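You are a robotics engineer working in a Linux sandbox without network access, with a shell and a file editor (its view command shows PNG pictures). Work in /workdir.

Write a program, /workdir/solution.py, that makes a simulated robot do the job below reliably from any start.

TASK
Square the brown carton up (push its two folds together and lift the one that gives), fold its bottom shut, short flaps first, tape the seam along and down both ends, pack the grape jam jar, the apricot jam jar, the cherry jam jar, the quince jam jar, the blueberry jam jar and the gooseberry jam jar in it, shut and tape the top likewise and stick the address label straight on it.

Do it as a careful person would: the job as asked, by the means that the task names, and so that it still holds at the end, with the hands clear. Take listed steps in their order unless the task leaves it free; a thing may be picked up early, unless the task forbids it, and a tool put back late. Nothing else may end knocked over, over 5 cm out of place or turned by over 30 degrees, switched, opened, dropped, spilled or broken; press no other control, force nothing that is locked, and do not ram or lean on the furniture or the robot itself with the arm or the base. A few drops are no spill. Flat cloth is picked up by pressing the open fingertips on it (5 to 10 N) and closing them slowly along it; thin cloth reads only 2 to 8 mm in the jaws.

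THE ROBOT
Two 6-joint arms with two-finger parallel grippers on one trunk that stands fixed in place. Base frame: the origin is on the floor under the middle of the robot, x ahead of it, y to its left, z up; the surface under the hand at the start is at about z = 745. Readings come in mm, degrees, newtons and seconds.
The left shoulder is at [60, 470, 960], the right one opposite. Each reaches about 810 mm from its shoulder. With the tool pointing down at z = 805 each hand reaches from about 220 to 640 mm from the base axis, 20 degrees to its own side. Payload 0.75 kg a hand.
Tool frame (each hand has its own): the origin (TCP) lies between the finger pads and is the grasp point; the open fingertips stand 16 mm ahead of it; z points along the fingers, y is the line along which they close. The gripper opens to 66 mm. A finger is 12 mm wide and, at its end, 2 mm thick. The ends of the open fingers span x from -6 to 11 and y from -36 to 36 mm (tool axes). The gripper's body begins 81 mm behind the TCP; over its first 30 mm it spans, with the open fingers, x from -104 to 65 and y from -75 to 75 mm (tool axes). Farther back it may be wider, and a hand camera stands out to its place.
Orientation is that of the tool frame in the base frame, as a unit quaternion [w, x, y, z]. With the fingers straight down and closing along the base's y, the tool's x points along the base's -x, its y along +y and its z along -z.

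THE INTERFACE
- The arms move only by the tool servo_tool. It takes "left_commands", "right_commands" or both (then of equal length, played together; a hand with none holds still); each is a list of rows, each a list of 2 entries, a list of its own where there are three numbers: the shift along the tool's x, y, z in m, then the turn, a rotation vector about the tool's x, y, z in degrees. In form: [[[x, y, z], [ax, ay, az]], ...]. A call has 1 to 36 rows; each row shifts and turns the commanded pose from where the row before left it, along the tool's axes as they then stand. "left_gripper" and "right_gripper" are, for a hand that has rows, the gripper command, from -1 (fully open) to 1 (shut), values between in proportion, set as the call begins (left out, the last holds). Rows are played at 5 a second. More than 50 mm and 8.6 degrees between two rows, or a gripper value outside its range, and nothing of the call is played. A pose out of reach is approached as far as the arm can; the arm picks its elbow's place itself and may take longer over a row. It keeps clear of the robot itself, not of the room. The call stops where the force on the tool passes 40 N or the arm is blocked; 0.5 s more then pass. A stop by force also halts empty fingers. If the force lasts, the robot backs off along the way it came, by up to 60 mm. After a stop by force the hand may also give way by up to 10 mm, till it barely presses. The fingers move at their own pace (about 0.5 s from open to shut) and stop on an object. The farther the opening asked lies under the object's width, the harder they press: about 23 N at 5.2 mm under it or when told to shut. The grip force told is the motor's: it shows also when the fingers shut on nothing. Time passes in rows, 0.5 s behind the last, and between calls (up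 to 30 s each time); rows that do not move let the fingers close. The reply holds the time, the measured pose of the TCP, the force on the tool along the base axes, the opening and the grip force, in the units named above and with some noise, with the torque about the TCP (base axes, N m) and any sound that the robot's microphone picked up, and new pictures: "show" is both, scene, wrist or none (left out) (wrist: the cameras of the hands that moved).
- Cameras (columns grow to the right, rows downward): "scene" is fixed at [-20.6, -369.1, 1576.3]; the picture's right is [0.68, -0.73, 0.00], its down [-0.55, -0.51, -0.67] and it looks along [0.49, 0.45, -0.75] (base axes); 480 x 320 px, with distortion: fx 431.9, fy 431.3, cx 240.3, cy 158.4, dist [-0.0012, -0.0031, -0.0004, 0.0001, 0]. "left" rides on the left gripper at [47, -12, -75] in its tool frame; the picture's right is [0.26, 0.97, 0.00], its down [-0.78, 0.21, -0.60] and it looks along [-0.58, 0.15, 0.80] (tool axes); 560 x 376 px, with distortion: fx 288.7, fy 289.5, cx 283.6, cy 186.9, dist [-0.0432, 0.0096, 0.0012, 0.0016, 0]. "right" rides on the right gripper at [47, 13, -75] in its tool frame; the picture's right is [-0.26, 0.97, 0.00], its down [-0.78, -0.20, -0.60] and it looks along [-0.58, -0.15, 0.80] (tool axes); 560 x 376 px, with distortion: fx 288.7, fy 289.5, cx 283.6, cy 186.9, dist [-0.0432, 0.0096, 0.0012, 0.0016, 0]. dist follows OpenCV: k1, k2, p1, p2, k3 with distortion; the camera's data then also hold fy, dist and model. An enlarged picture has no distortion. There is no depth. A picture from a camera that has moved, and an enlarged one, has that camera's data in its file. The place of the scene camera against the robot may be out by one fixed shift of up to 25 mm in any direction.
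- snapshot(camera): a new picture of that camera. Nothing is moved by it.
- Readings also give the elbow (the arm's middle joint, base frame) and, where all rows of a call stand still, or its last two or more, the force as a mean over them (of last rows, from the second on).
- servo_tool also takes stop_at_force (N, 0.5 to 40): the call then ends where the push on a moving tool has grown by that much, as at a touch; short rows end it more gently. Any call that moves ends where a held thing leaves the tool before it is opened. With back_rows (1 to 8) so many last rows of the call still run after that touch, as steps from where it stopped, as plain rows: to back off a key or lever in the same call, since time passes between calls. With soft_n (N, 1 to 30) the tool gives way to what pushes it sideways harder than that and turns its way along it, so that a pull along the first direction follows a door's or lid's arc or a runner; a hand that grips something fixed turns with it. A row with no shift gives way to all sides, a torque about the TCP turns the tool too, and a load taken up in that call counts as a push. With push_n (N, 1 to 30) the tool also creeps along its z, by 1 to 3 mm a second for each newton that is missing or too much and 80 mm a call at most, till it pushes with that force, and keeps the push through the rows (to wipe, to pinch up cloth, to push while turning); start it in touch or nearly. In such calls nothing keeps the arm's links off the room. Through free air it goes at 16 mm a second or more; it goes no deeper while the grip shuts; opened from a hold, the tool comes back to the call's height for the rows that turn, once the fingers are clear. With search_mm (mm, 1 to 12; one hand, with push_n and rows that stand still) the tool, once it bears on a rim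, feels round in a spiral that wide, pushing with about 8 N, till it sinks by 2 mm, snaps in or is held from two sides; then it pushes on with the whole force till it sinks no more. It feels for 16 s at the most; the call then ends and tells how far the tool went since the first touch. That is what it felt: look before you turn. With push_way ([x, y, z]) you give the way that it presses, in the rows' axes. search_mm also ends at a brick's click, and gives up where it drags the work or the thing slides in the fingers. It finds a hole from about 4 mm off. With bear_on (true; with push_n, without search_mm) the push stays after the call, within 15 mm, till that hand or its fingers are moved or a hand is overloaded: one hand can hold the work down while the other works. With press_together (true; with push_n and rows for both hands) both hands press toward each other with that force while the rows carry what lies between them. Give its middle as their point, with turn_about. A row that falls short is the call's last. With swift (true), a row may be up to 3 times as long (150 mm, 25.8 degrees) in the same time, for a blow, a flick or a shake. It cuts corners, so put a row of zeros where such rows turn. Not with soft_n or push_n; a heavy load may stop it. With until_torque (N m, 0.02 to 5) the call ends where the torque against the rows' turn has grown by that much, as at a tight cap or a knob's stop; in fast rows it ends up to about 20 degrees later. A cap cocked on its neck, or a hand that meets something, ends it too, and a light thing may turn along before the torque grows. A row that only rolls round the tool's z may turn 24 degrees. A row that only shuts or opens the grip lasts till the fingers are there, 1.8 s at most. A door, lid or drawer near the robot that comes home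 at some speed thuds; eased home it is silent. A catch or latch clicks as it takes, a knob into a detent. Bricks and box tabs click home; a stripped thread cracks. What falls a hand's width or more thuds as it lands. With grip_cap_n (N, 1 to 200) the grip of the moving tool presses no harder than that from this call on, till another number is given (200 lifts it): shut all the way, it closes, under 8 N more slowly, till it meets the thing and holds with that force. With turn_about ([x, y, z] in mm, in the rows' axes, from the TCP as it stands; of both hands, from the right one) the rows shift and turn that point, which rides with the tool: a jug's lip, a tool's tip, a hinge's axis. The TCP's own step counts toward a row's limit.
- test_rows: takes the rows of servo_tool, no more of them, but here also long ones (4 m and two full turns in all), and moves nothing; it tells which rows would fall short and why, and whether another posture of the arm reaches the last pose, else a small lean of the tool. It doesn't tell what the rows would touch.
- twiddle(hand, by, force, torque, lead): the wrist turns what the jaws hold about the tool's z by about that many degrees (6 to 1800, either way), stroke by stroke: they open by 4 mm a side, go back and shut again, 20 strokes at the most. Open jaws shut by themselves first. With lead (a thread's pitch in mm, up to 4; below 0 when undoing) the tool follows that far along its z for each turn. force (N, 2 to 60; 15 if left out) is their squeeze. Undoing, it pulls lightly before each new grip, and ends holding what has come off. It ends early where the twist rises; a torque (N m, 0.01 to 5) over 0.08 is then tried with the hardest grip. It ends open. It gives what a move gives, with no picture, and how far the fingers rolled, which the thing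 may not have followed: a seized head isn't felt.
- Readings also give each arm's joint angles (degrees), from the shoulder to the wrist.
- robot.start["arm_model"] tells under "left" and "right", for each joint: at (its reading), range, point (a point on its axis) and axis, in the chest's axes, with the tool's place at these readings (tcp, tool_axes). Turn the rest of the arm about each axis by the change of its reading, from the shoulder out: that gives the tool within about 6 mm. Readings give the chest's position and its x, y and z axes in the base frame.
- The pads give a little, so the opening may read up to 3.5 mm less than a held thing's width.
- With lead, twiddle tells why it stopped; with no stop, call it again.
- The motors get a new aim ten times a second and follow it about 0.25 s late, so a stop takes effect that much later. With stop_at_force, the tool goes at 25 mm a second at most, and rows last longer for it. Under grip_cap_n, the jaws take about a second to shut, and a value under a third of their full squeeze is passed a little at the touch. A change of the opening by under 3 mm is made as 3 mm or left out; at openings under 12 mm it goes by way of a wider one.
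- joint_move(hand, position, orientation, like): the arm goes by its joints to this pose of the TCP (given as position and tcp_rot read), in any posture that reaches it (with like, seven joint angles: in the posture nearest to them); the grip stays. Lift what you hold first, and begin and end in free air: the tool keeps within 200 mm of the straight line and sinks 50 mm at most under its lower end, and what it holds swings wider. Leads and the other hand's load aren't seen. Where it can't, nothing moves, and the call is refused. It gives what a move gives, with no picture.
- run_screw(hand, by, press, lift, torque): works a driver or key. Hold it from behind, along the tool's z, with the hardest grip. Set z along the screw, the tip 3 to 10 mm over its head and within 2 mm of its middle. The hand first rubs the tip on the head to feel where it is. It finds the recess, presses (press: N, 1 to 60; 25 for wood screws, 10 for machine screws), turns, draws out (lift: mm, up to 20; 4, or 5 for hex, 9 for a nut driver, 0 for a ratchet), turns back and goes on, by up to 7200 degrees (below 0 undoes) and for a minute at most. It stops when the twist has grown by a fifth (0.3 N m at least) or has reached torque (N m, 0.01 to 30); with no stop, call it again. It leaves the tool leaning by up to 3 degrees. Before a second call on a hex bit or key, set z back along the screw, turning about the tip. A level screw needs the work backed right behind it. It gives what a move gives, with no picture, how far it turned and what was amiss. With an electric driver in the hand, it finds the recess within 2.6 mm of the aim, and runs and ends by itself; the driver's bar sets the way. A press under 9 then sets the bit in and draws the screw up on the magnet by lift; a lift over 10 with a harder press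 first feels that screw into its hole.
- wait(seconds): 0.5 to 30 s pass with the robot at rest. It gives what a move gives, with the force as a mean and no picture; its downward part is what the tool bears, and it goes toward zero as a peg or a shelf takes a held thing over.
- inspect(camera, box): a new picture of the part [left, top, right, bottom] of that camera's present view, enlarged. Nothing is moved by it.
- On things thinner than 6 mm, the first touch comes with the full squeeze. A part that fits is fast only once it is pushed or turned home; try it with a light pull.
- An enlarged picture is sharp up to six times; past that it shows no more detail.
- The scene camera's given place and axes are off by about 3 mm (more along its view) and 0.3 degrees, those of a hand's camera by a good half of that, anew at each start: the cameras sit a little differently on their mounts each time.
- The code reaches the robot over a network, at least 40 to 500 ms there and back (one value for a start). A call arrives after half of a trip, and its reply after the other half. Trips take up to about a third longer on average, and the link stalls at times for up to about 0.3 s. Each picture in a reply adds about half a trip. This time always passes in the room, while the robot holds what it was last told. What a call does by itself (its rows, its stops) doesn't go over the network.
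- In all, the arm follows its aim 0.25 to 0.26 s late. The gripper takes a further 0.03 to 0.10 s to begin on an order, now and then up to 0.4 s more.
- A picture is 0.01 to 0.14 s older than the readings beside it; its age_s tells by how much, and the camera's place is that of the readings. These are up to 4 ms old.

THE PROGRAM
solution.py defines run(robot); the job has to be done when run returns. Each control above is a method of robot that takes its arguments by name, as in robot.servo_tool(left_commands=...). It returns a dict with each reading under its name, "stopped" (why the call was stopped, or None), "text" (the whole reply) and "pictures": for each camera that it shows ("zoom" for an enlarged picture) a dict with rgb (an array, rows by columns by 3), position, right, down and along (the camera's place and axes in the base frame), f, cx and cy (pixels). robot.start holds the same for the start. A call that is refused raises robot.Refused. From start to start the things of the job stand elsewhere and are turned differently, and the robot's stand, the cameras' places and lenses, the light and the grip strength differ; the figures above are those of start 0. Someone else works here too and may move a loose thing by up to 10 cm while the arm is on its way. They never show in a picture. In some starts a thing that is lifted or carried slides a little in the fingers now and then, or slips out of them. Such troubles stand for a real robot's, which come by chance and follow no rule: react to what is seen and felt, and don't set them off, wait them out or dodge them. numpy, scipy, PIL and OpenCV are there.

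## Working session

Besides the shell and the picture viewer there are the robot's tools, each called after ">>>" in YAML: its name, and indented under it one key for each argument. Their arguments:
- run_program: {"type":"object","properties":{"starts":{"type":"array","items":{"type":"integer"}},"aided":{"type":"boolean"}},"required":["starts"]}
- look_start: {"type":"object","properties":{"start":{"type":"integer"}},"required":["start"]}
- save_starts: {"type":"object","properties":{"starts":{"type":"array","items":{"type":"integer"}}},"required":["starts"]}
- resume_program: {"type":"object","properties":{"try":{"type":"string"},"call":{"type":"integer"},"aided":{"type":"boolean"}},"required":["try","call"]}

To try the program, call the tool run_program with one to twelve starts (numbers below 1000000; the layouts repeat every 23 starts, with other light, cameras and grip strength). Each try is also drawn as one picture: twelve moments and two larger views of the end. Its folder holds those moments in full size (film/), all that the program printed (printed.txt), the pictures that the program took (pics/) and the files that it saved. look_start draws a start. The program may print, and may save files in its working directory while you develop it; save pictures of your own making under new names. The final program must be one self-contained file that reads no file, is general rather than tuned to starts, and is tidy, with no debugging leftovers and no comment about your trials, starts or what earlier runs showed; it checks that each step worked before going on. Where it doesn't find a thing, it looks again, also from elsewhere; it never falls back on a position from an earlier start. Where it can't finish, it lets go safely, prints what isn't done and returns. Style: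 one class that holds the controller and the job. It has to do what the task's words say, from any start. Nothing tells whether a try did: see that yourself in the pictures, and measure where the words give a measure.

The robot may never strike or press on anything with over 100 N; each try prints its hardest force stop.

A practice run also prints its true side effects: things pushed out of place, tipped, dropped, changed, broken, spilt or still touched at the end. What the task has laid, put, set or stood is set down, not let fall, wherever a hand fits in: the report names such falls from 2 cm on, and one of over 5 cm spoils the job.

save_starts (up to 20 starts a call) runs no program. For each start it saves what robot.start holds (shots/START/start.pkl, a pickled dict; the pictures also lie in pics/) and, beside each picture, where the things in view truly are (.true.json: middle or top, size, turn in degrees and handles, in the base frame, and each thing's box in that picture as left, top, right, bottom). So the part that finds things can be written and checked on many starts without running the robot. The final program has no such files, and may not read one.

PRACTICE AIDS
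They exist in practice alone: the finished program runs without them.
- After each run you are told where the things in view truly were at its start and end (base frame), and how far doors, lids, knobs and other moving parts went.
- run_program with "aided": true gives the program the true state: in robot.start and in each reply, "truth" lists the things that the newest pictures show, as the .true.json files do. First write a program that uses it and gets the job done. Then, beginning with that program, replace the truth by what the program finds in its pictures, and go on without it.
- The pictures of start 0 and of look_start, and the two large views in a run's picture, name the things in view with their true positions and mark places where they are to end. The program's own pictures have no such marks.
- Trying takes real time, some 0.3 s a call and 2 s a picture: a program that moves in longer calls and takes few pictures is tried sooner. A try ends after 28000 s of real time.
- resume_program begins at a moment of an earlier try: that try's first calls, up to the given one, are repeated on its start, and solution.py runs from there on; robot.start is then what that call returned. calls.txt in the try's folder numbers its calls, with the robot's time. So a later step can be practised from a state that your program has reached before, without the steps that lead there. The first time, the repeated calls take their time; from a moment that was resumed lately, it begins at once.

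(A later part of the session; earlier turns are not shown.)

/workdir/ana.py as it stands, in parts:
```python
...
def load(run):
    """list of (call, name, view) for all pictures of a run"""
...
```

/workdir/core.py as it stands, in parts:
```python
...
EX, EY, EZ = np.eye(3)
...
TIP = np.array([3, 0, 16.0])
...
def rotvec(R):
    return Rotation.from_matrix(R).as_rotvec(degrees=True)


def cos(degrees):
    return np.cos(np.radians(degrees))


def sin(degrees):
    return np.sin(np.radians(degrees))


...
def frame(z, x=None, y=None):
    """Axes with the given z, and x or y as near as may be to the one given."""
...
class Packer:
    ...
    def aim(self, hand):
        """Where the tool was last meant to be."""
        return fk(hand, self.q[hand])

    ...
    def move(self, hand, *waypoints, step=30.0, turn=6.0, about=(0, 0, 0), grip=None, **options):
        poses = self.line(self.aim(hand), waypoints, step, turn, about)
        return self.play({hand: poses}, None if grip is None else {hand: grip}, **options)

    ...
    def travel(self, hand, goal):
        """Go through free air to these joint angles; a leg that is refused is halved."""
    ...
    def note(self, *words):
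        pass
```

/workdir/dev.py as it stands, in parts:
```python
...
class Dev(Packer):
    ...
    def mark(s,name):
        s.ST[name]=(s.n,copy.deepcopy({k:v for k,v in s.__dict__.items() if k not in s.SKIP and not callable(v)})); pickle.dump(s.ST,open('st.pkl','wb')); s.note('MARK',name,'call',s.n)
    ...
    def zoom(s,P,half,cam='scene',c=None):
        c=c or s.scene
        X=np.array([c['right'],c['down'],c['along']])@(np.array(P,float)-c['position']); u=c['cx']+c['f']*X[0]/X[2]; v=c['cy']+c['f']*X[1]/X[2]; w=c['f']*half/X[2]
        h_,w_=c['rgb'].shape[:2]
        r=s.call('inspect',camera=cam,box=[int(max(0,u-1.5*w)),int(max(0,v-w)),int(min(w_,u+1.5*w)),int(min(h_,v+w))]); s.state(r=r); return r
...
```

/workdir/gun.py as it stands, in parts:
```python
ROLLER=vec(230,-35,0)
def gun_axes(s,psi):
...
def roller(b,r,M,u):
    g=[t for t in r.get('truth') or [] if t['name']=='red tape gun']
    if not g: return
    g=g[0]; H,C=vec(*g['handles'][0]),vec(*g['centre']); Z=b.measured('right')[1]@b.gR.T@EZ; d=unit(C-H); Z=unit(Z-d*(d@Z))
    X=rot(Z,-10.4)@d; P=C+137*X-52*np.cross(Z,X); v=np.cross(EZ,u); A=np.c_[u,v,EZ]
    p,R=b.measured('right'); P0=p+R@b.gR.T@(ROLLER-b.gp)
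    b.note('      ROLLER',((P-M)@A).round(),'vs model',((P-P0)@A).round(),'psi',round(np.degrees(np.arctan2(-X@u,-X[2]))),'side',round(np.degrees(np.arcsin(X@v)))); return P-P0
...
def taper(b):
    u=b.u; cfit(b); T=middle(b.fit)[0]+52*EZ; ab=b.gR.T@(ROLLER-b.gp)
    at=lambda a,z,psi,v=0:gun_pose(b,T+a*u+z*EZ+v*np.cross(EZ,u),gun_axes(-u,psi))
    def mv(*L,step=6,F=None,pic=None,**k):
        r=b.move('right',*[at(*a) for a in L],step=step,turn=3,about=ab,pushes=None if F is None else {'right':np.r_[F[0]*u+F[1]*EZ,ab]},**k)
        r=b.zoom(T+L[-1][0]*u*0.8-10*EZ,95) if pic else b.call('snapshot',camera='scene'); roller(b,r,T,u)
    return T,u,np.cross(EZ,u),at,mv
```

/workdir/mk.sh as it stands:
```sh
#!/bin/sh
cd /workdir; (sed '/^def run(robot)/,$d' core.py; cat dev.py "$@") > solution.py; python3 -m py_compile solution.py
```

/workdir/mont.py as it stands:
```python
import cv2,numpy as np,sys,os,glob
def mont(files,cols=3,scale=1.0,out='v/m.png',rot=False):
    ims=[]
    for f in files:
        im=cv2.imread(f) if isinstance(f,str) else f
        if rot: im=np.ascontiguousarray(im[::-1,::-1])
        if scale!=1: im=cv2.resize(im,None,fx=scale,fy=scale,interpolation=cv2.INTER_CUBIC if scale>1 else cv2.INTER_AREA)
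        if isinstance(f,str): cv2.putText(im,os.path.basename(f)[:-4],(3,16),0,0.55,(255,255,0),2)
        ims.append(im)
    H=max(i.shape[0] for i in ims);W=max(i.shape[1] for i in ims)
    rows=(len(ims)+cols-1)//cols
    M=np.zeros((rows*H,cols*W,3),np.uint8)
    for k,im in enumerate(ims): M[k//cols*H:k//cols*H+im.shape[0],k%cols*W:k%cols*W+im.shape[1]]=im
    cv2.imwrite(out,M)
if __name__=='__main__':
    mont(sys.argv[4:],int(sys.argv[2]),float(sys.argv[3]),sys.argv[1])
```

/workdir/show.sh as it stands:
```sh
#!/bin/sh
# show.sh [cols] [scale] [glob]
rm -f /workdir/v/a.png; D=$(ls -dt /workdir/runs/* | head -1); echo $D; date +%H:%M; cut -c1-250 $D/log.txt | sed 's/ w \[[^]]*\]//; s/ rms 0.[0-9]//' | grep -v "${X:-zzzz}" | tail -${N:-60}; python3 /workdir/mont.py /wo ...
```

```bash
cd /workdir; X="FIT\|STATE" N=70 ./show.sh 4 0.7 | cut -c1-130
```

```text
/workdir/runs/073_start4
11:40
UNREACH right 12 30 [ 158.8  183.9 1084.5] [ 95.1  51.1  23.9 125.3 -75.4  14.1] None
Traceback (most recent call last):
  File "solution.py", line 639, in run
    try: job(b)
         ~~~^^^
  File "solution.py", line 838, in job
    mv((-108,12,-45),step=4,F=(-2,-8),pic=1); mv((-122,8,-50),(-126,-4,-55),step=4,F=(0,0),pic=1)
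    ~~^^^^^^^^^^^^^^^^^^^^^^^^^^^^^^^^^^^^^^
  File "solution.py", line 832, in mv
    r=b.move('right',*[at(*a) for a in L],step=step,turn=3,about=ab,pushes=None if F is None else {'right':np.r_[F[0]*u+F[1]*EZ,ab
  File "solution.py", line 354, in move
    return self.play({hand: poses}, None if grip is None else {hand: grip}, **options)
           ~~~~~~~~~^^^^^^^^^^^^^^^^^^^^^^^^^^^^^^^^^^^^^^^^^^^^^^^^^^^^^^^^^^^^^^^^^^
  File "solution.py", line 602, in play
    r=super().play(paths,*a,**k); s.rep('play',paths,r,{h:v[-1] if v else s.aim(h) for h,v in paths.items()}); return r
  File "solution.py", line 322, in play
    raise RuntimeError(f"the {hand} hand can't reach its place")
RuntimeError: the right hand can't reach its place
```

View /workdir/v/a.png

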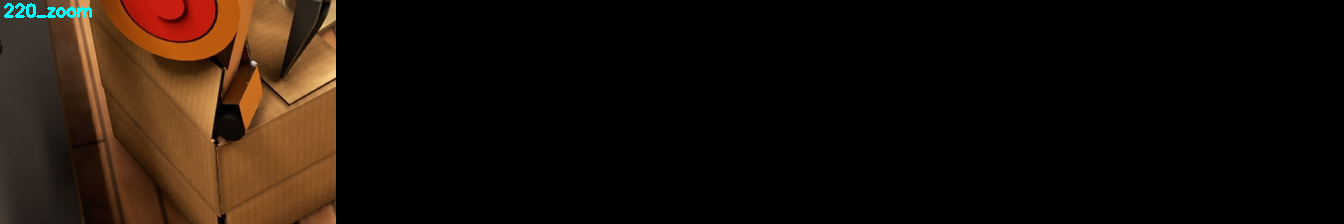

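```bash
cd /workdir; ls runs/072_start4/film runs/073_start4/film | tr '\n' ' '; diff <(head -177 runs/072_start4/calls.txt) <(head -177 runs/073_start4/calls.txt) | head; python3 mont.py v/a.png 4 0.7 runs/072_start4/film/0[0-3]*.png runs/073_start4/film/0[0-7]*.png
```

```text
runs/072_start4/film: 00_305s.png 01_309s.png 02_313s.png 03_321s.png 04_329s.png 05_336s.png 06_354s.png 07_363s.png 08_376s.png 09_388s.png 10_397s.png 11_425s.png  runs/073_start4/film: 00_305s.png 01_321s.png 02_321s.png 03_339s.png 04_358s.png 05_358s.png 06_378s.png 07_378s.png 08_400s.png 09_406s.png 10_406s.png 11_406s.png 150,177c150,177
< 150 356.6 s joint_move
< 151 358.7 s joint_move
< 152 361.4 s servo_tool
< 153 361.9 s snapshot
< 154 362.5 s snapshot
< 155 365.4 s servo_tool
< 156 365.8 s snapshot
< 157 368.3 s servo_tool
< 158 368.7 s inspect
```

View /workdir/v/a.png

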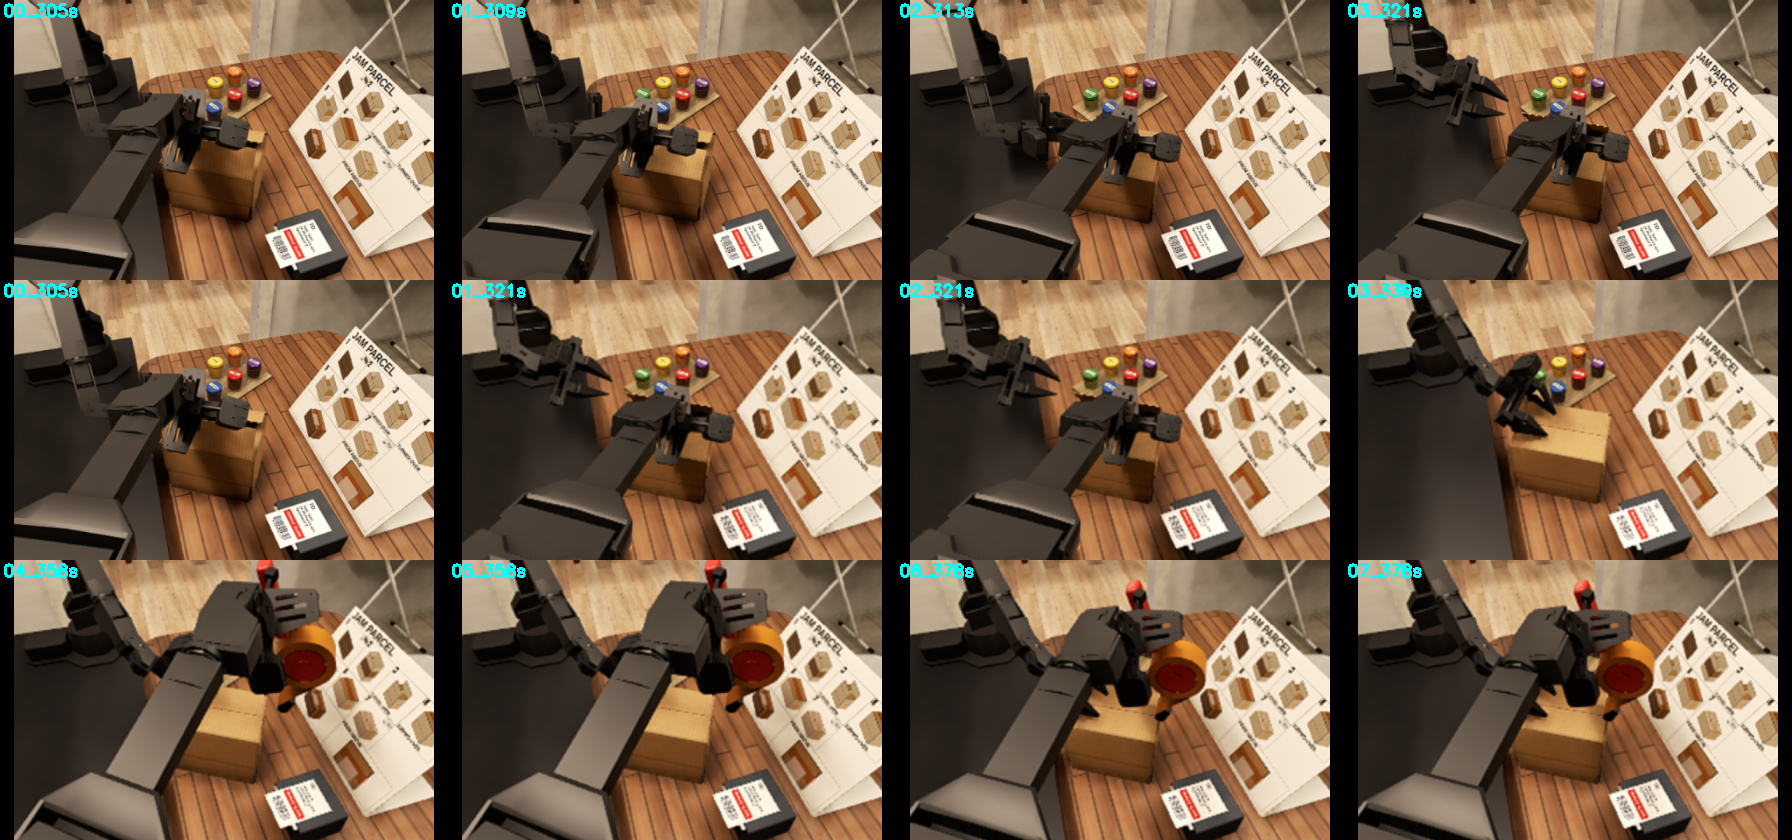

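```bash
cd /workdir; cat > solution.py <<'E'
import pickle,numpy as np
def run(robot):
    L=pickle.load(open('/workdir/runs/072_start4/log.pkl','rb'))
    e=min((e for e in L if 't' in e[3] and 'left_position' in e[3]),key=lambda e:abs(e[3]['t']-robot.start['t']))
    print(e[0],[(np.array(robot.start[k])-e[3][k]).round(1) for k in('t','left_position','right_position')])
E
```

```text
(no output)
```

>>> resume_program:
  try: "072_start4"
  call: 136
  aided: true

```text
start 4: the program ran to its end; ended at 322 s after 0 calls; force stops 0; side effects: jam carton front bottom is still touched; picture: runs/074_start4/film.png
truly, at the start (base frame, mm): grape jam jar middle [544.0, 383.0, 783.0], turned 126.0 degrees; brown carton inside top [317.0, -5.0, 818.0], turned 0.0 degrees; apricot jam jar middle [503.0, 463.0, 783.0], turned 104.0 degrees; cherry jam jar middle [467.0, 342.0, 783.0], turned 138.0 degrees; quince jam jar middle [425.0, 422.0, 783.0], turned 113.0 degrees; blueberry jam jar middle [389.0, 301.0, 783.0], turned 118.0 degrees; gooseberry jam jar middle [347.0, 381.0, 783.0], turned 130.0 degrees; address label middle [443.0, -176.0, 820.0], turned -87.0 degrees; brown carton left wall middle [286.0, 37.0, 753.0], turned to 2.0 degrees (shut 90.0, open 0.0); brown carton left bottom flap middle [287.0, -43.0, 753.0], turned to 0.0 degrees (shut 90.0, open 0.0); brown carton left top flap middle [286.0, 116.0, 753.0], turned to 0.0 degrees (shut 90.0, open 0.0); brown carton front bottom flap middle [317.0, -47.0, 747.0], turned to 0.0 degrees (shut 90.0, open 0.0); brown carton front top flap middle [316.0, 121.0, 747.0], turned to 0.0 degrees (shut 90.0, open 0.0); brown carton back wall middle [456.0, 38.0, 756.0], turned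 to 178.0 degrees (shut 90.0, open 0.0); brown carton back bottom flap middle [457.0, -46.0, 756.0], turned to 0.0 degrees (shut 90.0, open 0.0); brown carton back top flap middle [456.0, 121.0, 756.0], turned to 0.0 degrees (shut 90.0, open 0.0)
truly, at the end (base frame, mm): brown carton middle [301.0, -23.0, 864.0], turned -29.0 degrees; grape jam jar middle [544.0, 383.0, 783.0], turned 126.0 degrees; brown carton inside top [337.0, 40.0, 906.0], turned -29.0 degrees; apricot jam jar middle [503.0, 463.0, 783.0], turned 104.0 degrees; cherry jam jar middle [467.0, 342.0, 783.0], turned 138.0 degrees; quince jam jar middle [425.0, 422.0, 783.0], turned 113.0 degrees; blueberry jam jar middle [389.0, 301.0, 783.0], turned 118.0 degrees; gooseberry jam jar middle [347.0, 381.0, 783.0], turned 130.0 degrees; address label middle [443.0, -176.0, 820.0], turned -87.0 degrees; brown carton front bottom flap middle [319.0, 8.0, 913.0], turned to 88.6 degrees (shut 90.0, open 0.0); brown carton right bottom flap middle [391.0, 7.0, 908.0], turned to 89.6 degrees (shut 90.0, open 0.0); brown carton back bottom flap middle [356.0, 88.0, 942.0], turned to 34.4 degrees (shut 90.0, open 0.0); brown carton left bottom flap middle [277.0, 75.0, 909.0], turned to 89.5 degrees (shut 90.0, open 0.0); brown carton right wall middle [422.0, -8.0, 864.0], turned to 92.6 degrees (shut 90.0, open 0.0); brown carton back wall middle [366.0, 106.0, 864.0], turned to 87.4 degrees (shut 90.0, open 0.0); brown carton left wall middle [245.0, 91.0, 864.0], turned to 92.6 degrees (shut 90.0, open 0.0)
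truly, parts that move: brown carton left wall turns from 90 (shut) to 0 (open) degrees: 2 at the start, 2 to 92.6 on the way, 92.6 at the end; brown carton left bottom flap turns from 90 (shut) to 0 (open) degrees: 0 at the start, 0 to 89.5 on the way, 89.5 at the end; brown carton left top flap turns from 90 (shut) to 0 (open) degrees: 0 at the start, -1.3 to 0 on the way, -1.3 at the end; brown carton front bottom flap turns from 90 (shut) to 0 (open) degrees: 0 at the start, 0 to 88.6 on the way, 88.6 at the end; brown carton front top flap turns from 90 (shut) to 0 (open) degrees: 0 at the start, 0 to 1.6 on the way, 1.6 at the end; brown carton back wall turns from 90 (shut) to 0 (open) degrees: 178 at the start, 87.4 to 178 on the way, 87.4 at the end; brown carton back bottom flap turns from 90 (shut) to 0 (open) degrees: 0 at the start, 0 to 65 on the way, 34.4 at the end; brown carton back top flap turns from 90 (shut) to 0 (open) degrees: 0 at the start, 0 to 0 on the way, 0 at the end
136 [np.float64(0.0), array([0.1, 0. , 0.1]), array([ 0. ,  0.3, -0.2])]
```

>>> resume_program:
  try: "072_start4"
  call: 147
  aided: true

```text
start 4: the program ran to its end; ended at 353 s after 0 calls; force stops 0; side effects: jam carton back bottom is still touched; jam carton front bottom is still touched; jam tape gun is still touched; picture: runs/075_start4/film.png
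truly, at the start (base frame, mm): grape jam jar middle [544.0, 383.0, 783.0], turned 126.0 degrees; brown carton inside top [317.0, -5.0, 818.0], turned 0.0 degrees; apricot jam jar middle [503.0, 463.0, 783.0], turned 104.0 degrees; cherry jam jar middle [467.0, 342.0, 783.0], turned 138.0 degrees; quince jam jar middle [425.0, 422.0, 783.0], turned 113.0 degrees; blueberry jam jar middle [389.0, 301.0, 783.0], turned 118.0 degrees; gooseberry jam jar middle [347.0, 381.0, 783.0], turned 130.0 degrees; address label middle [443.0, -176.0, 820.0], turned -87.0 degrees; brown carton left wall middle [286.0, 37.0, 753.0], turned to 2.0 degrees (shut 90.0, open 0.0); brown carton left bottom flap middle [287.0, -43.0, 753.0], turned to 0.0 degrees (shut 90.0, open 0.0); brown carton left top flap middle [286.0, 116.0, 753.0], turned to 0.0 degrees (shut 90.0, open 0.0); brown carton front bottom flap middle [317.0, -47.0, 747.0], turned to 0.0 degrees (shut 90.0, open 0.0); brown carton front top flap middle [316.0, 121.0, 747.0], turned to 0.0 degrees (shut 90.0, open 0.0); brown carton back wall middle [456.0, 38.0, 756.0], turned to 178.0 degrees (shut 90.0, open 0.0); brown carton back bottom flap middle [457.0, -46.0, 756.0], turned to 0.0 degrees (shut 90.0, open 0.0); brown carton back top flap middle [456.0, 121.0, 756.0], turned to 0.0 degrees (shut 90.0, open 0.0)
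truly, at the end (base frame, mm): brown carton middle [301.0, -24.0, 864.0], turned -29.0 degrees; grape jam jar middle [544.0, 383.0, 783.0], turned 126.0 degrees; brown carton inside top [336.0, 38.0, 906.0], turned -29.0 degrees; apricot jam jar middle [503.0, 463.0, 783.0], turned 104.0 degrees; cherry jam jar middle [467.0, 342.0, 783.0], turned 138.0 degrees; quince jam jar middle [425.0, 422.0, 783.0], turned 113.0 degrees; blueberry jam jar middle [389.0, 301.0, 783.0], turned 118.0 degrees; gooseberry jam jar middle [347.0, 381.0, 783.0], turned 130.0 degrees; address label middle [443.0, -176.0, 820.0], turned -87.0 degrees; brown carton left bottom flap middle [276.0, 74.0, 908.0], turned to 90.0 degrees (shut 90.0, open 0.0); brown carton back bottom flap middle [348.0, 73.0, 912.0], turned to 90.3 degrees (shut 90.0, open 0.0); brown carton front bottom flap middle [318.0, 7.0, 912.0], turned to 90.3 degrees (shut 90.0, open 0.0); red tape gun middle [366.0, -416.0, 913.0], turned -6.0 degrees; brown carton left wall middle [244.0, 90.0, 864.0], turned to 92.6 degrees (shut 90.0, open 0.0); brown carton back wall middle [365.0, 104.0, 864.0], turned to 87.4 degrees (shut 90.0, open 0.0); brown carton right bottom flap middle [390.0, 6.0, 908.0], turned to 90.0 degrees (shut 90.0, open 0.0)
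truly, parts that move: brown carton left wall turns from 90 (shut) to 0 (open) degrees: 2 at the start, 2 to 92.6 on the way, 92.6 at the end; brown carton left bottom flap turns from 90 (shut) to 0 (open) degrees: 0 at the start, 0 to 90 on the way, 90 at the end; brown carton left top flap turns from 90 (shut) to 0 (open) degrees: 0 at the start, 0 to 0 on the way, 0 at the end; brown carton front bottom flap turns from 90 (shut) to 0 (open) degrees: 0 at the start, 0 to 90.3 on the way, 90.3 at the end; brown carton front top flap turns from 90 (shut) to 0 (open) degrees: 0 at the start, 0 to 0 on the way, 0 at the end; brown carton back wall turns from 90 (shut) to 0 (open) degrees: 178 at the start, 87.4 to 178 on the way, 87.4 at the end; brown carton back bottom flap turns from 90 (shut) to 0 (open) degrees: 0 at the start, 0 to 90.3 on the way, 90.3 at the end; brown carton back top flap turns from 90 (shut) to 0 (open) degrees: 0 at the start, 0 to 0 on the way, 0 at the end
147 [np.float64(0.0), array([-0.1,  0. , -0.2]), array([0.1, 0.2, 0. ])]
```

```bash
cd /workdir; paste <(sed -n '146,156p' runs/072_start4/calls.txt) <(sed -n '146,156p' runs/073_start4/calls.txt); python3 - <<'E'
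import pickle
L=pickle.load(open('runs/072_start4/log.pkl','rb'))
for e in L:
    if e[1]=='joint_move': print(e[0],e[2],e[3]['text'][-420:])
E
```

```text
146 350.1 s servo_tool	146 350.1 s servo_tool
147 352.5 s servo_tool	147 352.5 s servo_tool
148 353.0 s snapshot	148 353.0 s snapshot
149 353.6 s snapshot	149 353.6 s snapshot
150 356.6 s joint_move	150 355.8 s joint_move
151 358.7 s joint_move	151 357.9 s joint_move
152 361.4 s servo_tool	152 360.6 s servo_tool
153 361.9 s snapshot	153 361.1 s snapshot
154 362.5 s snapshot	154 361.7 s snapshot
155 365.4 s servo_tool	155 364.6 s servo_tool
156 365.8 s snapshot	156 365.0 s snapshot
141 {'hand': 'right', 'position': [275.8316957845406, -420.66207981270134, 834.1676515687396], 'orientation': [0.31090499707485164, -0.007652379639659531, 0.9498329761503677, -0.033118594430808876], 'like': [31.936368960993928, -13.608853934814968, 0.0, 168.7045319317226, 77.7867546642147, -21.605858974005283, -51.6043166475976]} 7.0, 1242.0]
right_position: [274.0, -419.8, 831.4]
right_tcp_rot: [0.304, -0.008, 0.952, -0.034]
right_ft_force: [4.2, 4.5, -1.2]
right_torque: [0.08, 0.04, 0.11]
right_gripper_width: 0.0
right_grasp_force: 26.0
right_joint angles: [32.4, -13.2, 0.0, 168.2, 78.7, -21.6, -52.2]
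right_elbow: [50.8, -476.1, 1266.1]
chest position: [-0.0, 0.0, 960.0]
chest axes: [[1.0, 0.0, 0.0002], [0.0, 1.0, 0.0], [-0.0002, 0.0, 1.0]]
150 {'hand': 'right', 'position': [432.703188226582, -234.92196627668034, 1061.3449355725531], 'orientation': [0.27434700180410304, 0.4172907973344047, 0.8230618014423248, 0.2705020962351893], 'like': [38.94314278824826, -7.784258041035513, 0.0, 112.32449489715003, 155.22578053940012, -37.65720849432367, -72.40470500283713]} .0]
right_position: [428.0, -240.0, 1043.3]
right_tcp_rot: [0.262, 0.426, 0.829, 0.25]
right_ft_force: [-6.0, -5.7, -5.7]
right_torque: [0.0, 0.47, -0.04]
right_gripper_width: 21.6
right_grasp_force: 32.8
right_joint angles: [38.8, -8.3, 0.0, 112.7, 155.3, -37.9, -72.4]
right_elbow: [71.8, -459.9, 1265.1]
chest position: [-0.0, -0.1, 960.0]
chest axes: [[1.0, 0.0, 0.0001], [0.0, 1.0, 0.0001], [-0.0001, -0.0001, 1.0]]
151 {'hand': 'right', 'position': [416.918281114849, -12.025257152136106, 1175.6025338121722], 'orientation': [-0.05161532915315135, 0.6990966022381259, 0.5443350276692642, 0.4607593473689068], 'like': [55.10733774324485, 14.09186410250531, 0.0, 69.24144929526487, 167.80208963637585, -46.005368882508, -16.213610958910905]}  1242.0]
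right_position: [416.2, -12.1, 1152.1]
right_tcp_rot: [-0.048, 0.71, 0.551, 0.436]
right_ft_force: [-7.1, -11.1, -10.1]
right_torque: [-0.03, 0.24, 0.03]
right_gripper_width: 21.6
right_grasp_force: 33.2
right_joint angles: [55.0, 13.3, 0.0, 69.7, 168.1, -46.1, -16.6]
right_elbow: [132.9, -366.1, 1237.8]
chest position: [-0.0, 0.0, 960.0]
chest axes: [[1.0, 0.0, 0.0001], [0.0, 1.0, 0.0], [-0.0001, 0.0, 1.0]]
```

>>> resume_program:
  try: "072_start4"
  call: 152
  aided: true

```text
start 4: the program ran to its end; ended at 361 s after 0 calls; force stops 0; side effects: jam carton back bottom is still touched; jam carton front bottom is still touched; jam tape gun is still touched; picture: runs/076_start4/film.png
truly, at the start (base frame, mm): grape jam jar middle [544.0, 383.0, 783.0], turned 126.0 degrees; brown carton inside top [317.0, -5.0, 818.0], turned 0.0 degrees; apricot jam jar middle [503.0, 463.0, 783.0], turned 104.0 degrees; cherry jam jar middle [467.0, 342.0, 783.0], turned 138.0 degrees; quince jam jar middle [425.0, 422.0, 783.0], turned 113.0 degrees; blueberry jam jar middle [389.0, 301.0, 783.0], turned 118.0 degrees; gooseberry jam jar middle [347.0, 381.0, 783.0], turned 130.0 degrees; address label middle [443.0, -176.0, 820.0], turned -87.0 degrees; brown carton left wall middle [286.0, 37.0, 753.0], turned to 2.0 degrees (shut 90.0, open 0.0); brown carton left bottom flap middle [287.0, -43.0, 753.0], turned to 0.0 degrees (shut 90.0, open 0.0); brown carton left top flap middle [286.0, 116.0, 753.0], turned to 0.0 degrees (shut 90.0, open 0.0); brown carton front bottom flap middle [317.0, -47.0, 747.0], turned to 0.0 degrees (shut 90.0, open 0.0); brown carton front top flap middle [316.0, 121.0, 747.0], turned to 0.0 degrees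 (shut 90.0, open 0.0); brown carton back wall middle [456.0, 38.0, 756.0], turned to 178.0 degrees (shut 90.0, open 0.0); brown carton back bottom flap middle [457.0, -46.0, 756.0], turned to 0.0 degrees (shut 90.0, open 0.0); brown carton back top flap middle [456.0, 121.0, 756.0], turned to 0.0 degrees (shut 90.0, open 0.0)
truly, at the end (base frame, mm): brown carton middle [301.0, -24.0, 864.0], turned -29.0 degrees; grape jam jar middle [544.0, 383.0, 783.0], turned 126.0 degrees; brown carton inside top [336.0, 38.0, 906.0], turned -29.0 degrees; apricot jam jar middle [503.0, 463.0, 783.0], turned 104.0 degrees; quince jam jar middle [425.0, 422.0, 783.0], turned 113.0 degrees; gooseberry jam jar middle [347.0, 381.0, 783.0], turned 130.0 degrees; address label middle [443.0, -176.0, 820.0], turned -87.0 degrees; brown carton left bottom flap middle [276.0, 74.0, 908.0], turned to 90.0 degrees (shut 90.0, open 0.0); brown carton back bottom flap middle [348.0, 73.0, 912.0], turned to 90.3 degrees (shut 90.0, open 0.0); brown carton front bottom flap middle [318.0, 7.0, 912.0], turned to 90.3 degrees (shut 90.0, open 0.0); red tape gun middle [456.0, -31.0, 1027.0], turned -33.0 degrees; brown carton right bottom flap middle [390.0, 6.0, 908.0], turned to 90.0 degrees (shut 90.0, open 0.0); brown carton right wall middle [422.0, -10.0, 864.0], turned to 92.6 degrees (shut 90.0, open 0.0); brown carton front top flap middle [301.0, -23.0, 780.0], turned to 2.8 degrees (shut 90.0, open 0.0); brown carton right top flap middle [421.0, -10.0, 784.0], turned to 0.6 degrees (shut 90.0, open 0.0); label feeder middle [469.0, -175.0, 782.0], turned -87.0 degrees
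truly, parts that move: brown carton left wall turns from 90 (shut) to 0 (open) degrees: 2 at the start, 2 to 92.6 on the way, 92.6 at the end; brown carton left bottom flap turns from 90 (shut) to 0 (open) degrees: 0 at the start, 0 to 90 on the way, 90 at the end; brown carton left top flap turns from 90 (shut) to 0 (open) degrees: 0 at the start, 0 to 0 on the way, 0 at the end; brown carton front bottom flap turns from 90 (shut) to 0 (open) degrees: 0 at the start, 0 to 90.3 on the way, 90.3 at the end; brown carton front top flap turns from 90 (shut) to 0 (open) degrees: 0 at the start, 0 to 2.8 on the way, 2.8 at the end; brown carton back wall turns from 90 (shut) to 0 (open) degrees: 178 at the start, 178 to 178 on the way, 178 at the end; brown carton back bottom flap turns from 90 (shut) to 0 (open) degrees: 0 at the start, 0 to 90.3 on the way, 90.3 at the end; brown carton back top flap turns from 90 (shut) to 0 (open) degrees: 0 at the start, 0 to 0 on the way, 0 at the end
152 [np.float64(-0.7), array([0.1, 0. , 0. ]), array([-1.1, -1.4, -1.2])]
```

```bash
cd /workdir
sed -i 's/ROLLER=vec(230,-35,0)/ROLLER=vec(234.5,-34,0)/; s/P=C+137\*X-52\*np.cross(Z,X)/P=C+141.5*X-51*np.cross(Z,X)/' gun.py
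cat > e33.py <<'E'
RESUME=('072_start4','a')
def job(b):
    T,u,v,at,mv=taper(b); p=-19; T-=2*EZ
    mv((121,-40,p),step=4); mv((116,-40,p),(116,-40,p),step=2,F=(-7,0),pic=1)
    mv((116,-10,p),step=5); mv((116,4,p),(109,16,p),step=4,F=(-1,0)); mv((92,17,p),step=5,F=(0,0))
    mv((92,12,p),(92,12,p),step=2,F=(0,-12)); mv((50,12,p),step=8,pic=1); b.mark('t')
    p0,R0=b.aim('left'); best=None
    for cam in (1,-1):
        R=frame(-v*sin(45)-EZ*cos(45),y=cam*u); d=np.linalg.norm(rotvec(R0.T@R))
        if best is None or d<best[0]: best=d,R
    R=best[1]; side=lambda z:(T+52*v-15*u+(z+3)*EZ-R@TIP,R)
    b.move('left',(p0+25*EZ,R0),side(40),side(0),pushes={'left':0*EZ},step=12); b.move('left',side(-1),side(-1),pushes={'left':-25*EZ})
    mv((-40,12,-25),(-95,12,-40),step=10); b.mark('c')
    mv((-108,12,-45),step=4,F=(-2,-8),pic=1); mv((-122,8,-50),(-126,-4,-55),step=4,F=(0,0),pic=1)
    mv((-122,-14,-58),(-116,-14,-58),step=2,F=(6,0),pic=1)
    mv((-116,-35,-58),step=5,pic=1); b.mark('d'); mv((-116,-50,-58),step=5,pic=1); b.mark('e'); mv((-116,-65,-58),step=5,pic=1); mv((-116,-80,-58),step=5,pic=1); b.note(b.q['right'])
E
sed -i "s/RESUME=('072_start4','a')/RESUME=('072_start4','a')/" e33.py; ./mk.sh sk.py gun.py e33.py; python3 dry.py | head -c 300
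```

```text
dry ok
      ROLLER [139.  -2. -37.] vs model [18. -2.  3.] psi -19 side -1 ;       ROLLER [139.  -2. -37.] vs model [23. -2.  3.] psi -19 side -1 ;       ROLLER [139.  -2. -37.] vs model [ 23.  -2. -27.] psi -19 side -1 ;       ROLLER [139.  -2. -37.] vs model [ 30.  -2. -53.] psi -19 side -1 ;    
```

>>> resume_program:
  try: "072_start4"
  call: 153
  aided: true

```text
start 4: the program ran to its end; ended at 425 s after 33 calls; force stops 0; side effects: jam carton back bottom is still touched; jam tape gun is still touched; picture: runs/077_start4/film.png
truly, at the start (base frame, mm): grape jam jar middle [544.0, 383.0, 783.0], turned 126.0 degrees; brown carton inside top [317.0, -5.0, 818.0], turned 0.0 degrees; apricot jam jar middle [503.0, 463.0, 783.0], turned 104.0 degrees; cherry jam jar middle [467.0, 342.0, 783.0], turned 138.0 degrees; quince jam jar middle [425.0, 422.0, 783.0], turned 113.0 degrees; blueberry jam jar middle [389.0, 301.0, 783.0], turned 118.0 degrees; gooseberry jam jar middle [347.0, 381.0, 783.0], turned 130.0 degrees; address label middle [443.0, -176.0, 820.0], turned -87.0 degrees; brown carton left wall middle [286.0, 37.0, 753.0], turned to 2.0 degrees (shut 90.0, open 0.0); brown carton left bottom flap middle [287.0, -43.0, 753.0], turned to 0.0 degrees (shut 90.0, open 0.0); brown carton left top flap middle [286.0, 116.0, 753.0], turned to 0.0 degrees (shut 90.0, open 0.0); brown carton front bottom flap middle [317.0, -47.0, 747.0], turned to 0.0 degrees (shut 90.0, open 0.0); brown carton front top flap middle [316.0, 121.0, 747.0], turned to 0.0 degrees (shut 90.0, open 0.0); brown carton back wall middle [456.0, 38.0, 756.0], turned to 178.0 degrees (shut 90.0, open 0.0); brown carton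 back bottom flap middle [457.0, -46.0, 756.0], turned to 0.0 degrees (shut 90.0, open 0.0); brown carton back top flap middle [456.0, 121.0, 756.0], turned to 0.0 degrees (shut 90.0, open 0.0)
truly, at the end (base frame, mm): brown carton middle [301.0, -24.0, 864.0], turned -29.0 degrees; grape jam jar middle [544.0, 383.0, 783.0], turned 126.0 degrees; brown carton inside top [336.0, 39.0, 906.0], turned -29.0 degrees; apricot jam jar middle [503.0, 463.0, 783.0], turned 104.0 degrees; cherry jam jar middle [467.0, 342.0, 783.0], turned 138.0 degrees; quince jam jar middle [425.0, 422.0, 783.0], turned 113.0 degrees; blueberry jam jar middle [389.0, 301.0, 783.0], turned 118.0 degrees; gooseberry jam jar middle [347.0, 381.0, 783.0], turned 130.0 degrees; address label middle [443.0, -176.0, 820.0], turned -87.0 degrees; brown carton back bottom flap middle [348.0, 74.0, 912.0], turned to 90.3 degrees (shut 90.0, open 0.0); brown carton back wall middle [366.0, 105.0, 864.0], turned to 87.4 degrees (shut 90.0, open 0.0); red tape gun middle [153.0, 134.0, 949.0], turned -36.0 degrees; brown carton left bottom flap middle [276.0, 74.0, 908.0], turned to 90.0 degrees (shut 90.0, open 0.0); brown carton front bottom flap middle [318.0, 8.0, 912.0], turned to 90.2 degrees (shut 90.0, open 0.0); brown carton right bottom flap middle [390.0, 7.0, 908.0], turned to 90.0 degrees (shut 90.0, open 0.0); brown carton left wall middle [245.0, 91.0, 864.0], turned to 92.6 degrees (shut 90.0, open 0.0)
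truly, parts that move: brown carton left wall turns from 90 (shut) to 0 (open) degrees: 2 at the start, 2 to 92.6 on the way, 92.6 at the end; brown carton left bottom flap turns from 90 (shut) to 0 (open) degrees: 0 at the start, 0 to 90 on the way, 90 at the end; brown carton left top flap turns from 90 (shut) to 0 (open) degrees: 0 at the start, -1.2 to 0 on the way, -1.2 at the end; brown carton front bottom flap turns from 90 (shut) to 0 (open) degrees: 0 at the start, 0 to 90.3 on the way, 90.2 at the end; brown carton front top flap turns from 90 (shut) to 0 (open) degrees: 0 at the start, 0 to 2.8 on the way, 2.2 at the end; brown carton back wall turns from 90 (shut) to 0 (open) degrees: 178 at the start, 87.4 to 178 on the way, 87.4 at the end; brown carton back bottom flap turns from 90 (shut) to 0 (open) degrees: 0 at the start, 0 to 90.3 on the way, 90.3 at the end; brown carton back top flap turns from 90 (shut) to 0 (open) degrees: 0 at the start, 0 to 0 on the way, 0 at the end
```

```bash
cd /workdir; X="FIT\|STATE" N=70 ./show.sh 4 0.7 | cut -c1-130
```

```text
/workdir/runs/077_start4
11:49
155 play t365 |r [415 -3 1060] e[0 -0.4 -1.2] r0 F[-1 -1 -6] w22
      ROLLER [123.  -2. -39.] vs model [ 3. -2.  2.] psi -19 side -1
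157 play t368 |r [407 2 1061] e[-3.2 3.1 -0.2] r1 F[6 4 -3] w22
      ROLLER [115.  -1. -39.] vs model [ 3. -3.  1.] psi -19 side 0
159 play t371 |r [406 3 1090] e[-4.6 3.5 -1.9] r1 F[6 -1 -4] w22 [heard: rip]
      ROLLER [116.  -3. -10.] vs model [ 6. -3.  2.] psi -20 side -1
161 play t375 |r [400 6 1116] e[-4.2 3.1 -1.6] r0 F[-2 -2 -8] w22
      ROLLER [107.  -4.  16.] vs model [ 4. -4.  2.] psi -19 side -1
163 play t378 |r [391 11 1117] e[1.4 0.2 -1.3] r0 F[2 4 -4] w22
      ROLLER [95. -3. 16.] vs model [ 3. -4.  0.] psi -19 side -1
165 play t381 |r [390 11 1112] e[0.7 -0.1 -1.6] r0 F[0 2 4] w22 [heard: rip]
      ROLLER [97. -6. 12.] vs model [ 5. -5.  1.] psi -20 side -2
167 play t384 |r [356 31 1112] e[3.3 -1.4 -1.2] r0 F[-1 -4 0] w22 [heard: rip]
      ROLLER [57. -4. 12.] vs model [ 3. -3.  1.] psi -19 side -1
MARK t call 168
169 play t391 |l [352 100 930] e[1.7 -0.2 -0.3] r0 F[4 -3 0] w66
170 play t393 |l [351 101 927] e[1.1 0.7 -1.9] r0 F[-1 1 16] w66
171 play t399 |r [172 135 1090] e[1.8 -0.5 -0.9] r0 F[2 -3 2] w22 [heard: rip, rip, rip, rip]
      ROLLER [-91.  -7.  11.] vs model [ 3. -7.  0.] psi -40 side -1
MARK c call 172
173 play t403 |r [136 151 1070] e[-10.7 1.8 -11.7] r2 F[-1 2 -4] w22
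      ROLLER [-120.  -13.   -2.] vs model [ 3. -7.  0.] psi -44 side -1
175 play t408 |r [108 172 1040] e[-0.3 1.1 -5.2] r0 F[-5 20 -3] w22
      ROLLER [-123.   -6.   -8.] vs model [ 3. -6.  1.] psi -55 side -1
177 play t413 |r [114 170 1027] e[2.5 0.9 -0.3] r0 F[-4 8 -3] w22 [heard: rip]
      ROLLER [-115.   -9.  -17.] vs model [  0. -12.  -2.] psi -57 side -3
179 play t416 |r [114 169 1006] e[2.9 0 -0.3] r1 F[-7 12 -4] w22 [heard: rip]
      ROLLER [-117.  -12.  -41.] vs model [ -3. -12.  -5.] psi -55 side -3
MARK d call 180
181 play t419 |r [114 169 988] e[2.7 -0.1 -3.4] r0 F[-3 0 -6] w22
      ROLLER [-118.  -16.  -59.] vs model [ -4. -16.  -5.] psi -55 side -4
MARK e call 182
183 play t422 |r [115 169 977] e[4 -0.4 0.6] r1 F[-6 13 -5] w22
      ROLLER [-117.  -15.  -71.] vs model [ -4. -15.  -6.] psi -55 side -4
185 play t424 |r [116 168 961] e[4.2 -1.5 -0.9] r1 F[-3 1 -5] w22
      ROLLER [-116.  -18.  -87.] vs model [ -4. -18.  -6.] psi -55 side -5
[102.   53.8  47.7 107.5 -73.8  32.3]
```

View /workdir/v/a.png

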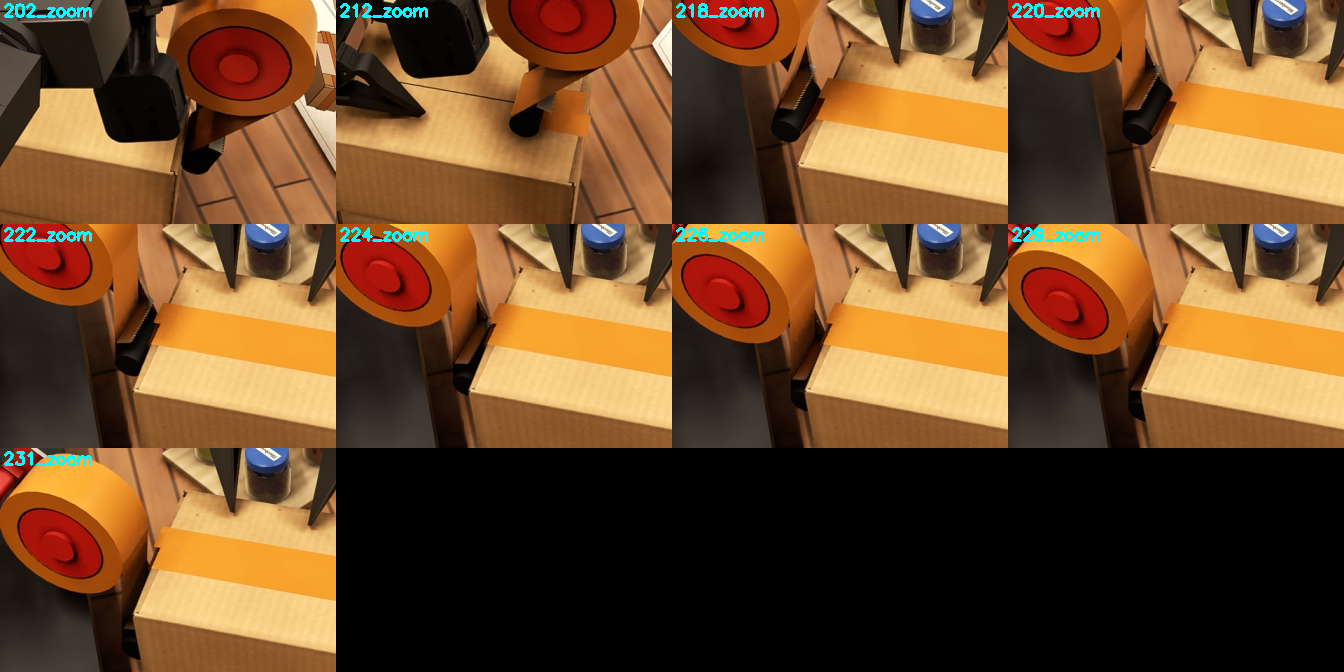

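```bash
cd /workdir; cat > e34.py <<'E'
RESUME=('077_start4','d')
def job(b):
    T,u,v,at,mv=taper(b); T-=2*EZ
    mv((-114,-42,-55),step=3,F=(8,0),pic=1)
    for p in (-48,-41,-34,-27,-21): mv((-114,-42,p),pic=1)
    mv((-130,-42,-25),F=(0,0),pic=1); mv((-150,-30,-30),pic=1); mv((-150,30,-30),pic=1)
    b.note(b.last['text'][-200:])
    b.move('left',(b.aim('left')[0]+60*EZ,None),pushes={'left':0*EZ}); b.zoom(T,150)
E
./mk.sh sk.py gun.py e34.py; python3 dry.py | head -c 300
```

```text
dry ok
      ROLLER [-117.  -12.  -41.] vs model [ -3. -12.   1.] psi -55 side -3 ;       ROLLER [-117.  -12.  -41.] vs model [ -3. -12.   1.] psi -55 side -3 ;       ROLLER [-117.  -12.  -41.] vs model [ -3. -12.   1.] psi -55 side -3 ;       ROLLER [-117.  -12.  -41.] vs model [ -3. -12.   1.] psi
```

>>> resume_program:
  try: "077_start4"
  call: 180
  aided: true

```text
start 4: the program ran to its end; ended at 448 s after 21 calls; force stops 0; side effects: jam tape gun is still touched; picture: runs/078_start4/film.png
truly, at the start (base frame, mm): grape jam jar middle [544.0, 383.0, 783.0], turned 126.0 degrees; brown carton inside top [317.0, -5.0, 818.0], turned 0.0 degrees; apricot jam jar middle [503.0, 463.0, 783.0], turned 104.0 degrees; cherry jam jar middle [467.0, 342.0, 783.0], turned 138.0 degrees; quince jam jar middle [425.0, 422.0, 783.0], turned 113.0 degrees; blueberry jam jar middle [389.0, 301.0, 783.0], turned 118.0 degrees; gooseberry jam jar middle [347.0, 381.0, 783.0], turned 130.0 degrees; address label middle [443.0, -176.0, 820.0], turned -87.0 degrees; brown carton left wall middle [286.0, 37.0, 753.0], turned to 2.0 degrees (shut 90.0, open 0.0); brown carton left bottom flap middle [287.0, -43.0, 753.0], turned to 0.0 degrees (shut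 90.0, open 0.0); brown carton left top flap middle [286.0, 116.0, 753.0], turned to 0.0 degrees (shut 90.0, open 0.0); brown carton front bottom flap middle [317.0, -47.0, 747.0], turned to 0.0 degrees (shut 90.0, open 0.0); brown carton front top flap middle [316.0, 121.0, 747.0], turned to 0.0 degrees (shut 90.0, open 0.0); brown carton back wall middle [456.0, 38.0, 756.0], turned to 178.0 degrees (shut 90.0, open 0.0); brown carton back bottom flap middle [457.0, -46.0, 756.0], turned to 0.0 degrees (shut 90.0, open 0.0); brown carton back top flap middle [456.0, 121.0, 756.0], turned to 0.0 degrees (shut 90.0, open 0.0)
truly, at the end (base frame, mm): brown carton middle [301.0, -21.0, 864.0], turned -29.0 degrees; grape jam jar middle [544.0, 383.0, 783.0], turned 126.0 degrees; brown carton inside top [336.0, 41.0, 906.0], turned -29.0 degrees; apricot jam jar middle [503.0, 463.0, 783.0], turned 104.0 degrees; cherry jam jar middle [467.0, 342.0, 783.0], turned 138.0 degrees; quince jam jar middle [425.0, 422.0, 783.0], turned 113.0 degrees; blueberry jam jar middle [389.0, 301.0, 783.0], turned 118.0 degrees; gooseberry jam jar middle [347.0, 381.0, 783.0], turned 130.0 degrees; address label middle [443.0, -176.0, 820.0], turned -87.0 degrees; red tape gun middle [179.0, 123.0, 1087.0], turned -32.0 degrees; brown carton back bottom flap middle [348.0, 76.0, 912.0], turned to 90.3 degrees (shut 90.0, open 0.0); brown carton left bottom flap middle [276.0, 76.0, 908.0], turned to 90.0 degrees (shut 90.0, open 0.0); brown carton front bottom flap middle [319.0, 10.0, 912.0], turned to 90.2 degrees (shut 90.0, open 0.0); brown carton back wall middle [366.0, 107.0, 864.0], turned to 87.4 degrees (shut 90.0, open 0.0); brown carton right bottom flap middle [391.0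, 9.0, 908.0], turned to 90.0 degrees (shut 90.0, open 0.0); brown carton left wall middle [244.0, 92.0, 864.0], turned to 92.6 degrees (shut 90.0, open 0.0)
truly, parts that move: brown carton left wall turns from 90 (shut) to 0 (open) degrees: 2 at the start, 2 to 92.6 on the way, 92.6 at the end; brown carton left bottom flap turns from 90 (shut) to 0 (open) degrees: 0 at the start, 0 to 90 on the way, 90 at the end; brown carton left top flap turns from 90 (shut) to 0 (open) degrees: 0 at the start, 0 to 0 on the way, 0 at the end; brown carton front bottom flap turns from 90 (shut) to 0 (open) degrees: 0 at the start, 0 to 90.3 on the way, 90.2 at the end; brown carton front top flap turns from 90 (shut) to 0 (open) degrees: 0 at the start, 0 to 2.8 on the way, 2.2 at the end; brown carton back wall turns from 90 (shut) to 0 (open) degrees: 178 at the start, 87.4 to 178 on the way, 87.4 at the end; brown carton back bottom flap turns from 90 (shut) to 0 (open) degrees: 0 at the start, 0 to 90.3 on the way, 90.3 at the end; brown carton back top flap turns from 90 (shut) to 0 (open) degrees: 0 at the start, 0 to 0 on the way, 0 at the end
```

```bash
cd /workdir; X="FIT\|STATE" N=70 ./show.sh 4 0.7 | cut -c1-130
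```

```text
/workdir/runs/078_start4
11:52
182 play t419 |r [131 165 1008] e[11.4 -1 0.7] r1 F[-4 -2 -7] w23 [heard: rip]
      ROLLER [-118.  -23.  -54.] vs model [-15. -26. -14.] psi -49 side -8
184 play t422 |r [147 156 1020] e[11.8 -1.3 -2.3] r1 F[-2 2 -6] w23 [heard: snap]
      ROLLER [-120.  -23.  -54.] vs model [-18. -24. -11.] psi -42 side -8
186 play t425 |r [162 146 1033] e[11 -2 -1.8] r1 F[-5 9 -4] w23
      ROLLER [-122.  -24.  -52.] vs model [-20. -25.  -9.] psi -35 side -8
188 play t428 |r [180 136 1046] e[10.5 -1.4 -0.1] r1 F[-5 7 -4] w23
      ROLLER [-126.  -24.  -49.] vs model [-23. -26.  -7.] psi -27 side -8
190 play t431 |r [195 126 1055] e[6.3 -1.1 1.5] r1 F[-5 9 -1] w24
      ROLLER [-130.  -23.  -44.] vs model [-24. -25.  -4.] psi -20 side -7
192 play t434 |r [210 117 1063] e[5.3 0 4.1] r1 F[-5 6 -2] w24
      ROLLER [-133.  -22.  -39.] vs model [-24. -26.  -2.] psi -14 side -7
194 play t437 |r [179 134 1056] e[-1.1 2.7 0.6] r0 F[0 9 -3] w22
      ROLLER [-138.   -5.  -45.] vs model [-5. -7. -3.] psi -22 side -1
196 play t441 |r [150 150 1062] e[0.9 0.5 -0.4] r0 F[0 6 -3] w22
      ROLLER [-155.   -6.  -34.] vs model [-6. -7. -3.] psi -27 side -1
198 play t445 |r [150 149 1121] e[1 0 -1.9] r0 F[-2 15 2] w22
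      ROLLER [-154.   -8.   24.] vs model [-5. -8. -4.] psi -28 side -1
elbow: [35.2, -247.0, 1168.0]
right joints allow a turn about the tool's z of: [150.0, -190.0]
chest position: [-0.0, 0.0, 960.0]
chest axes: [[1.0, 0.0, 0.0001], [0.0, 1.0, 0.0], [-0.0001, 0.0, 1.0]]
200 play t448 |l [351 101 989] e[1.2 0.6 -0.5] r0 F[7 -4 0] w66
```

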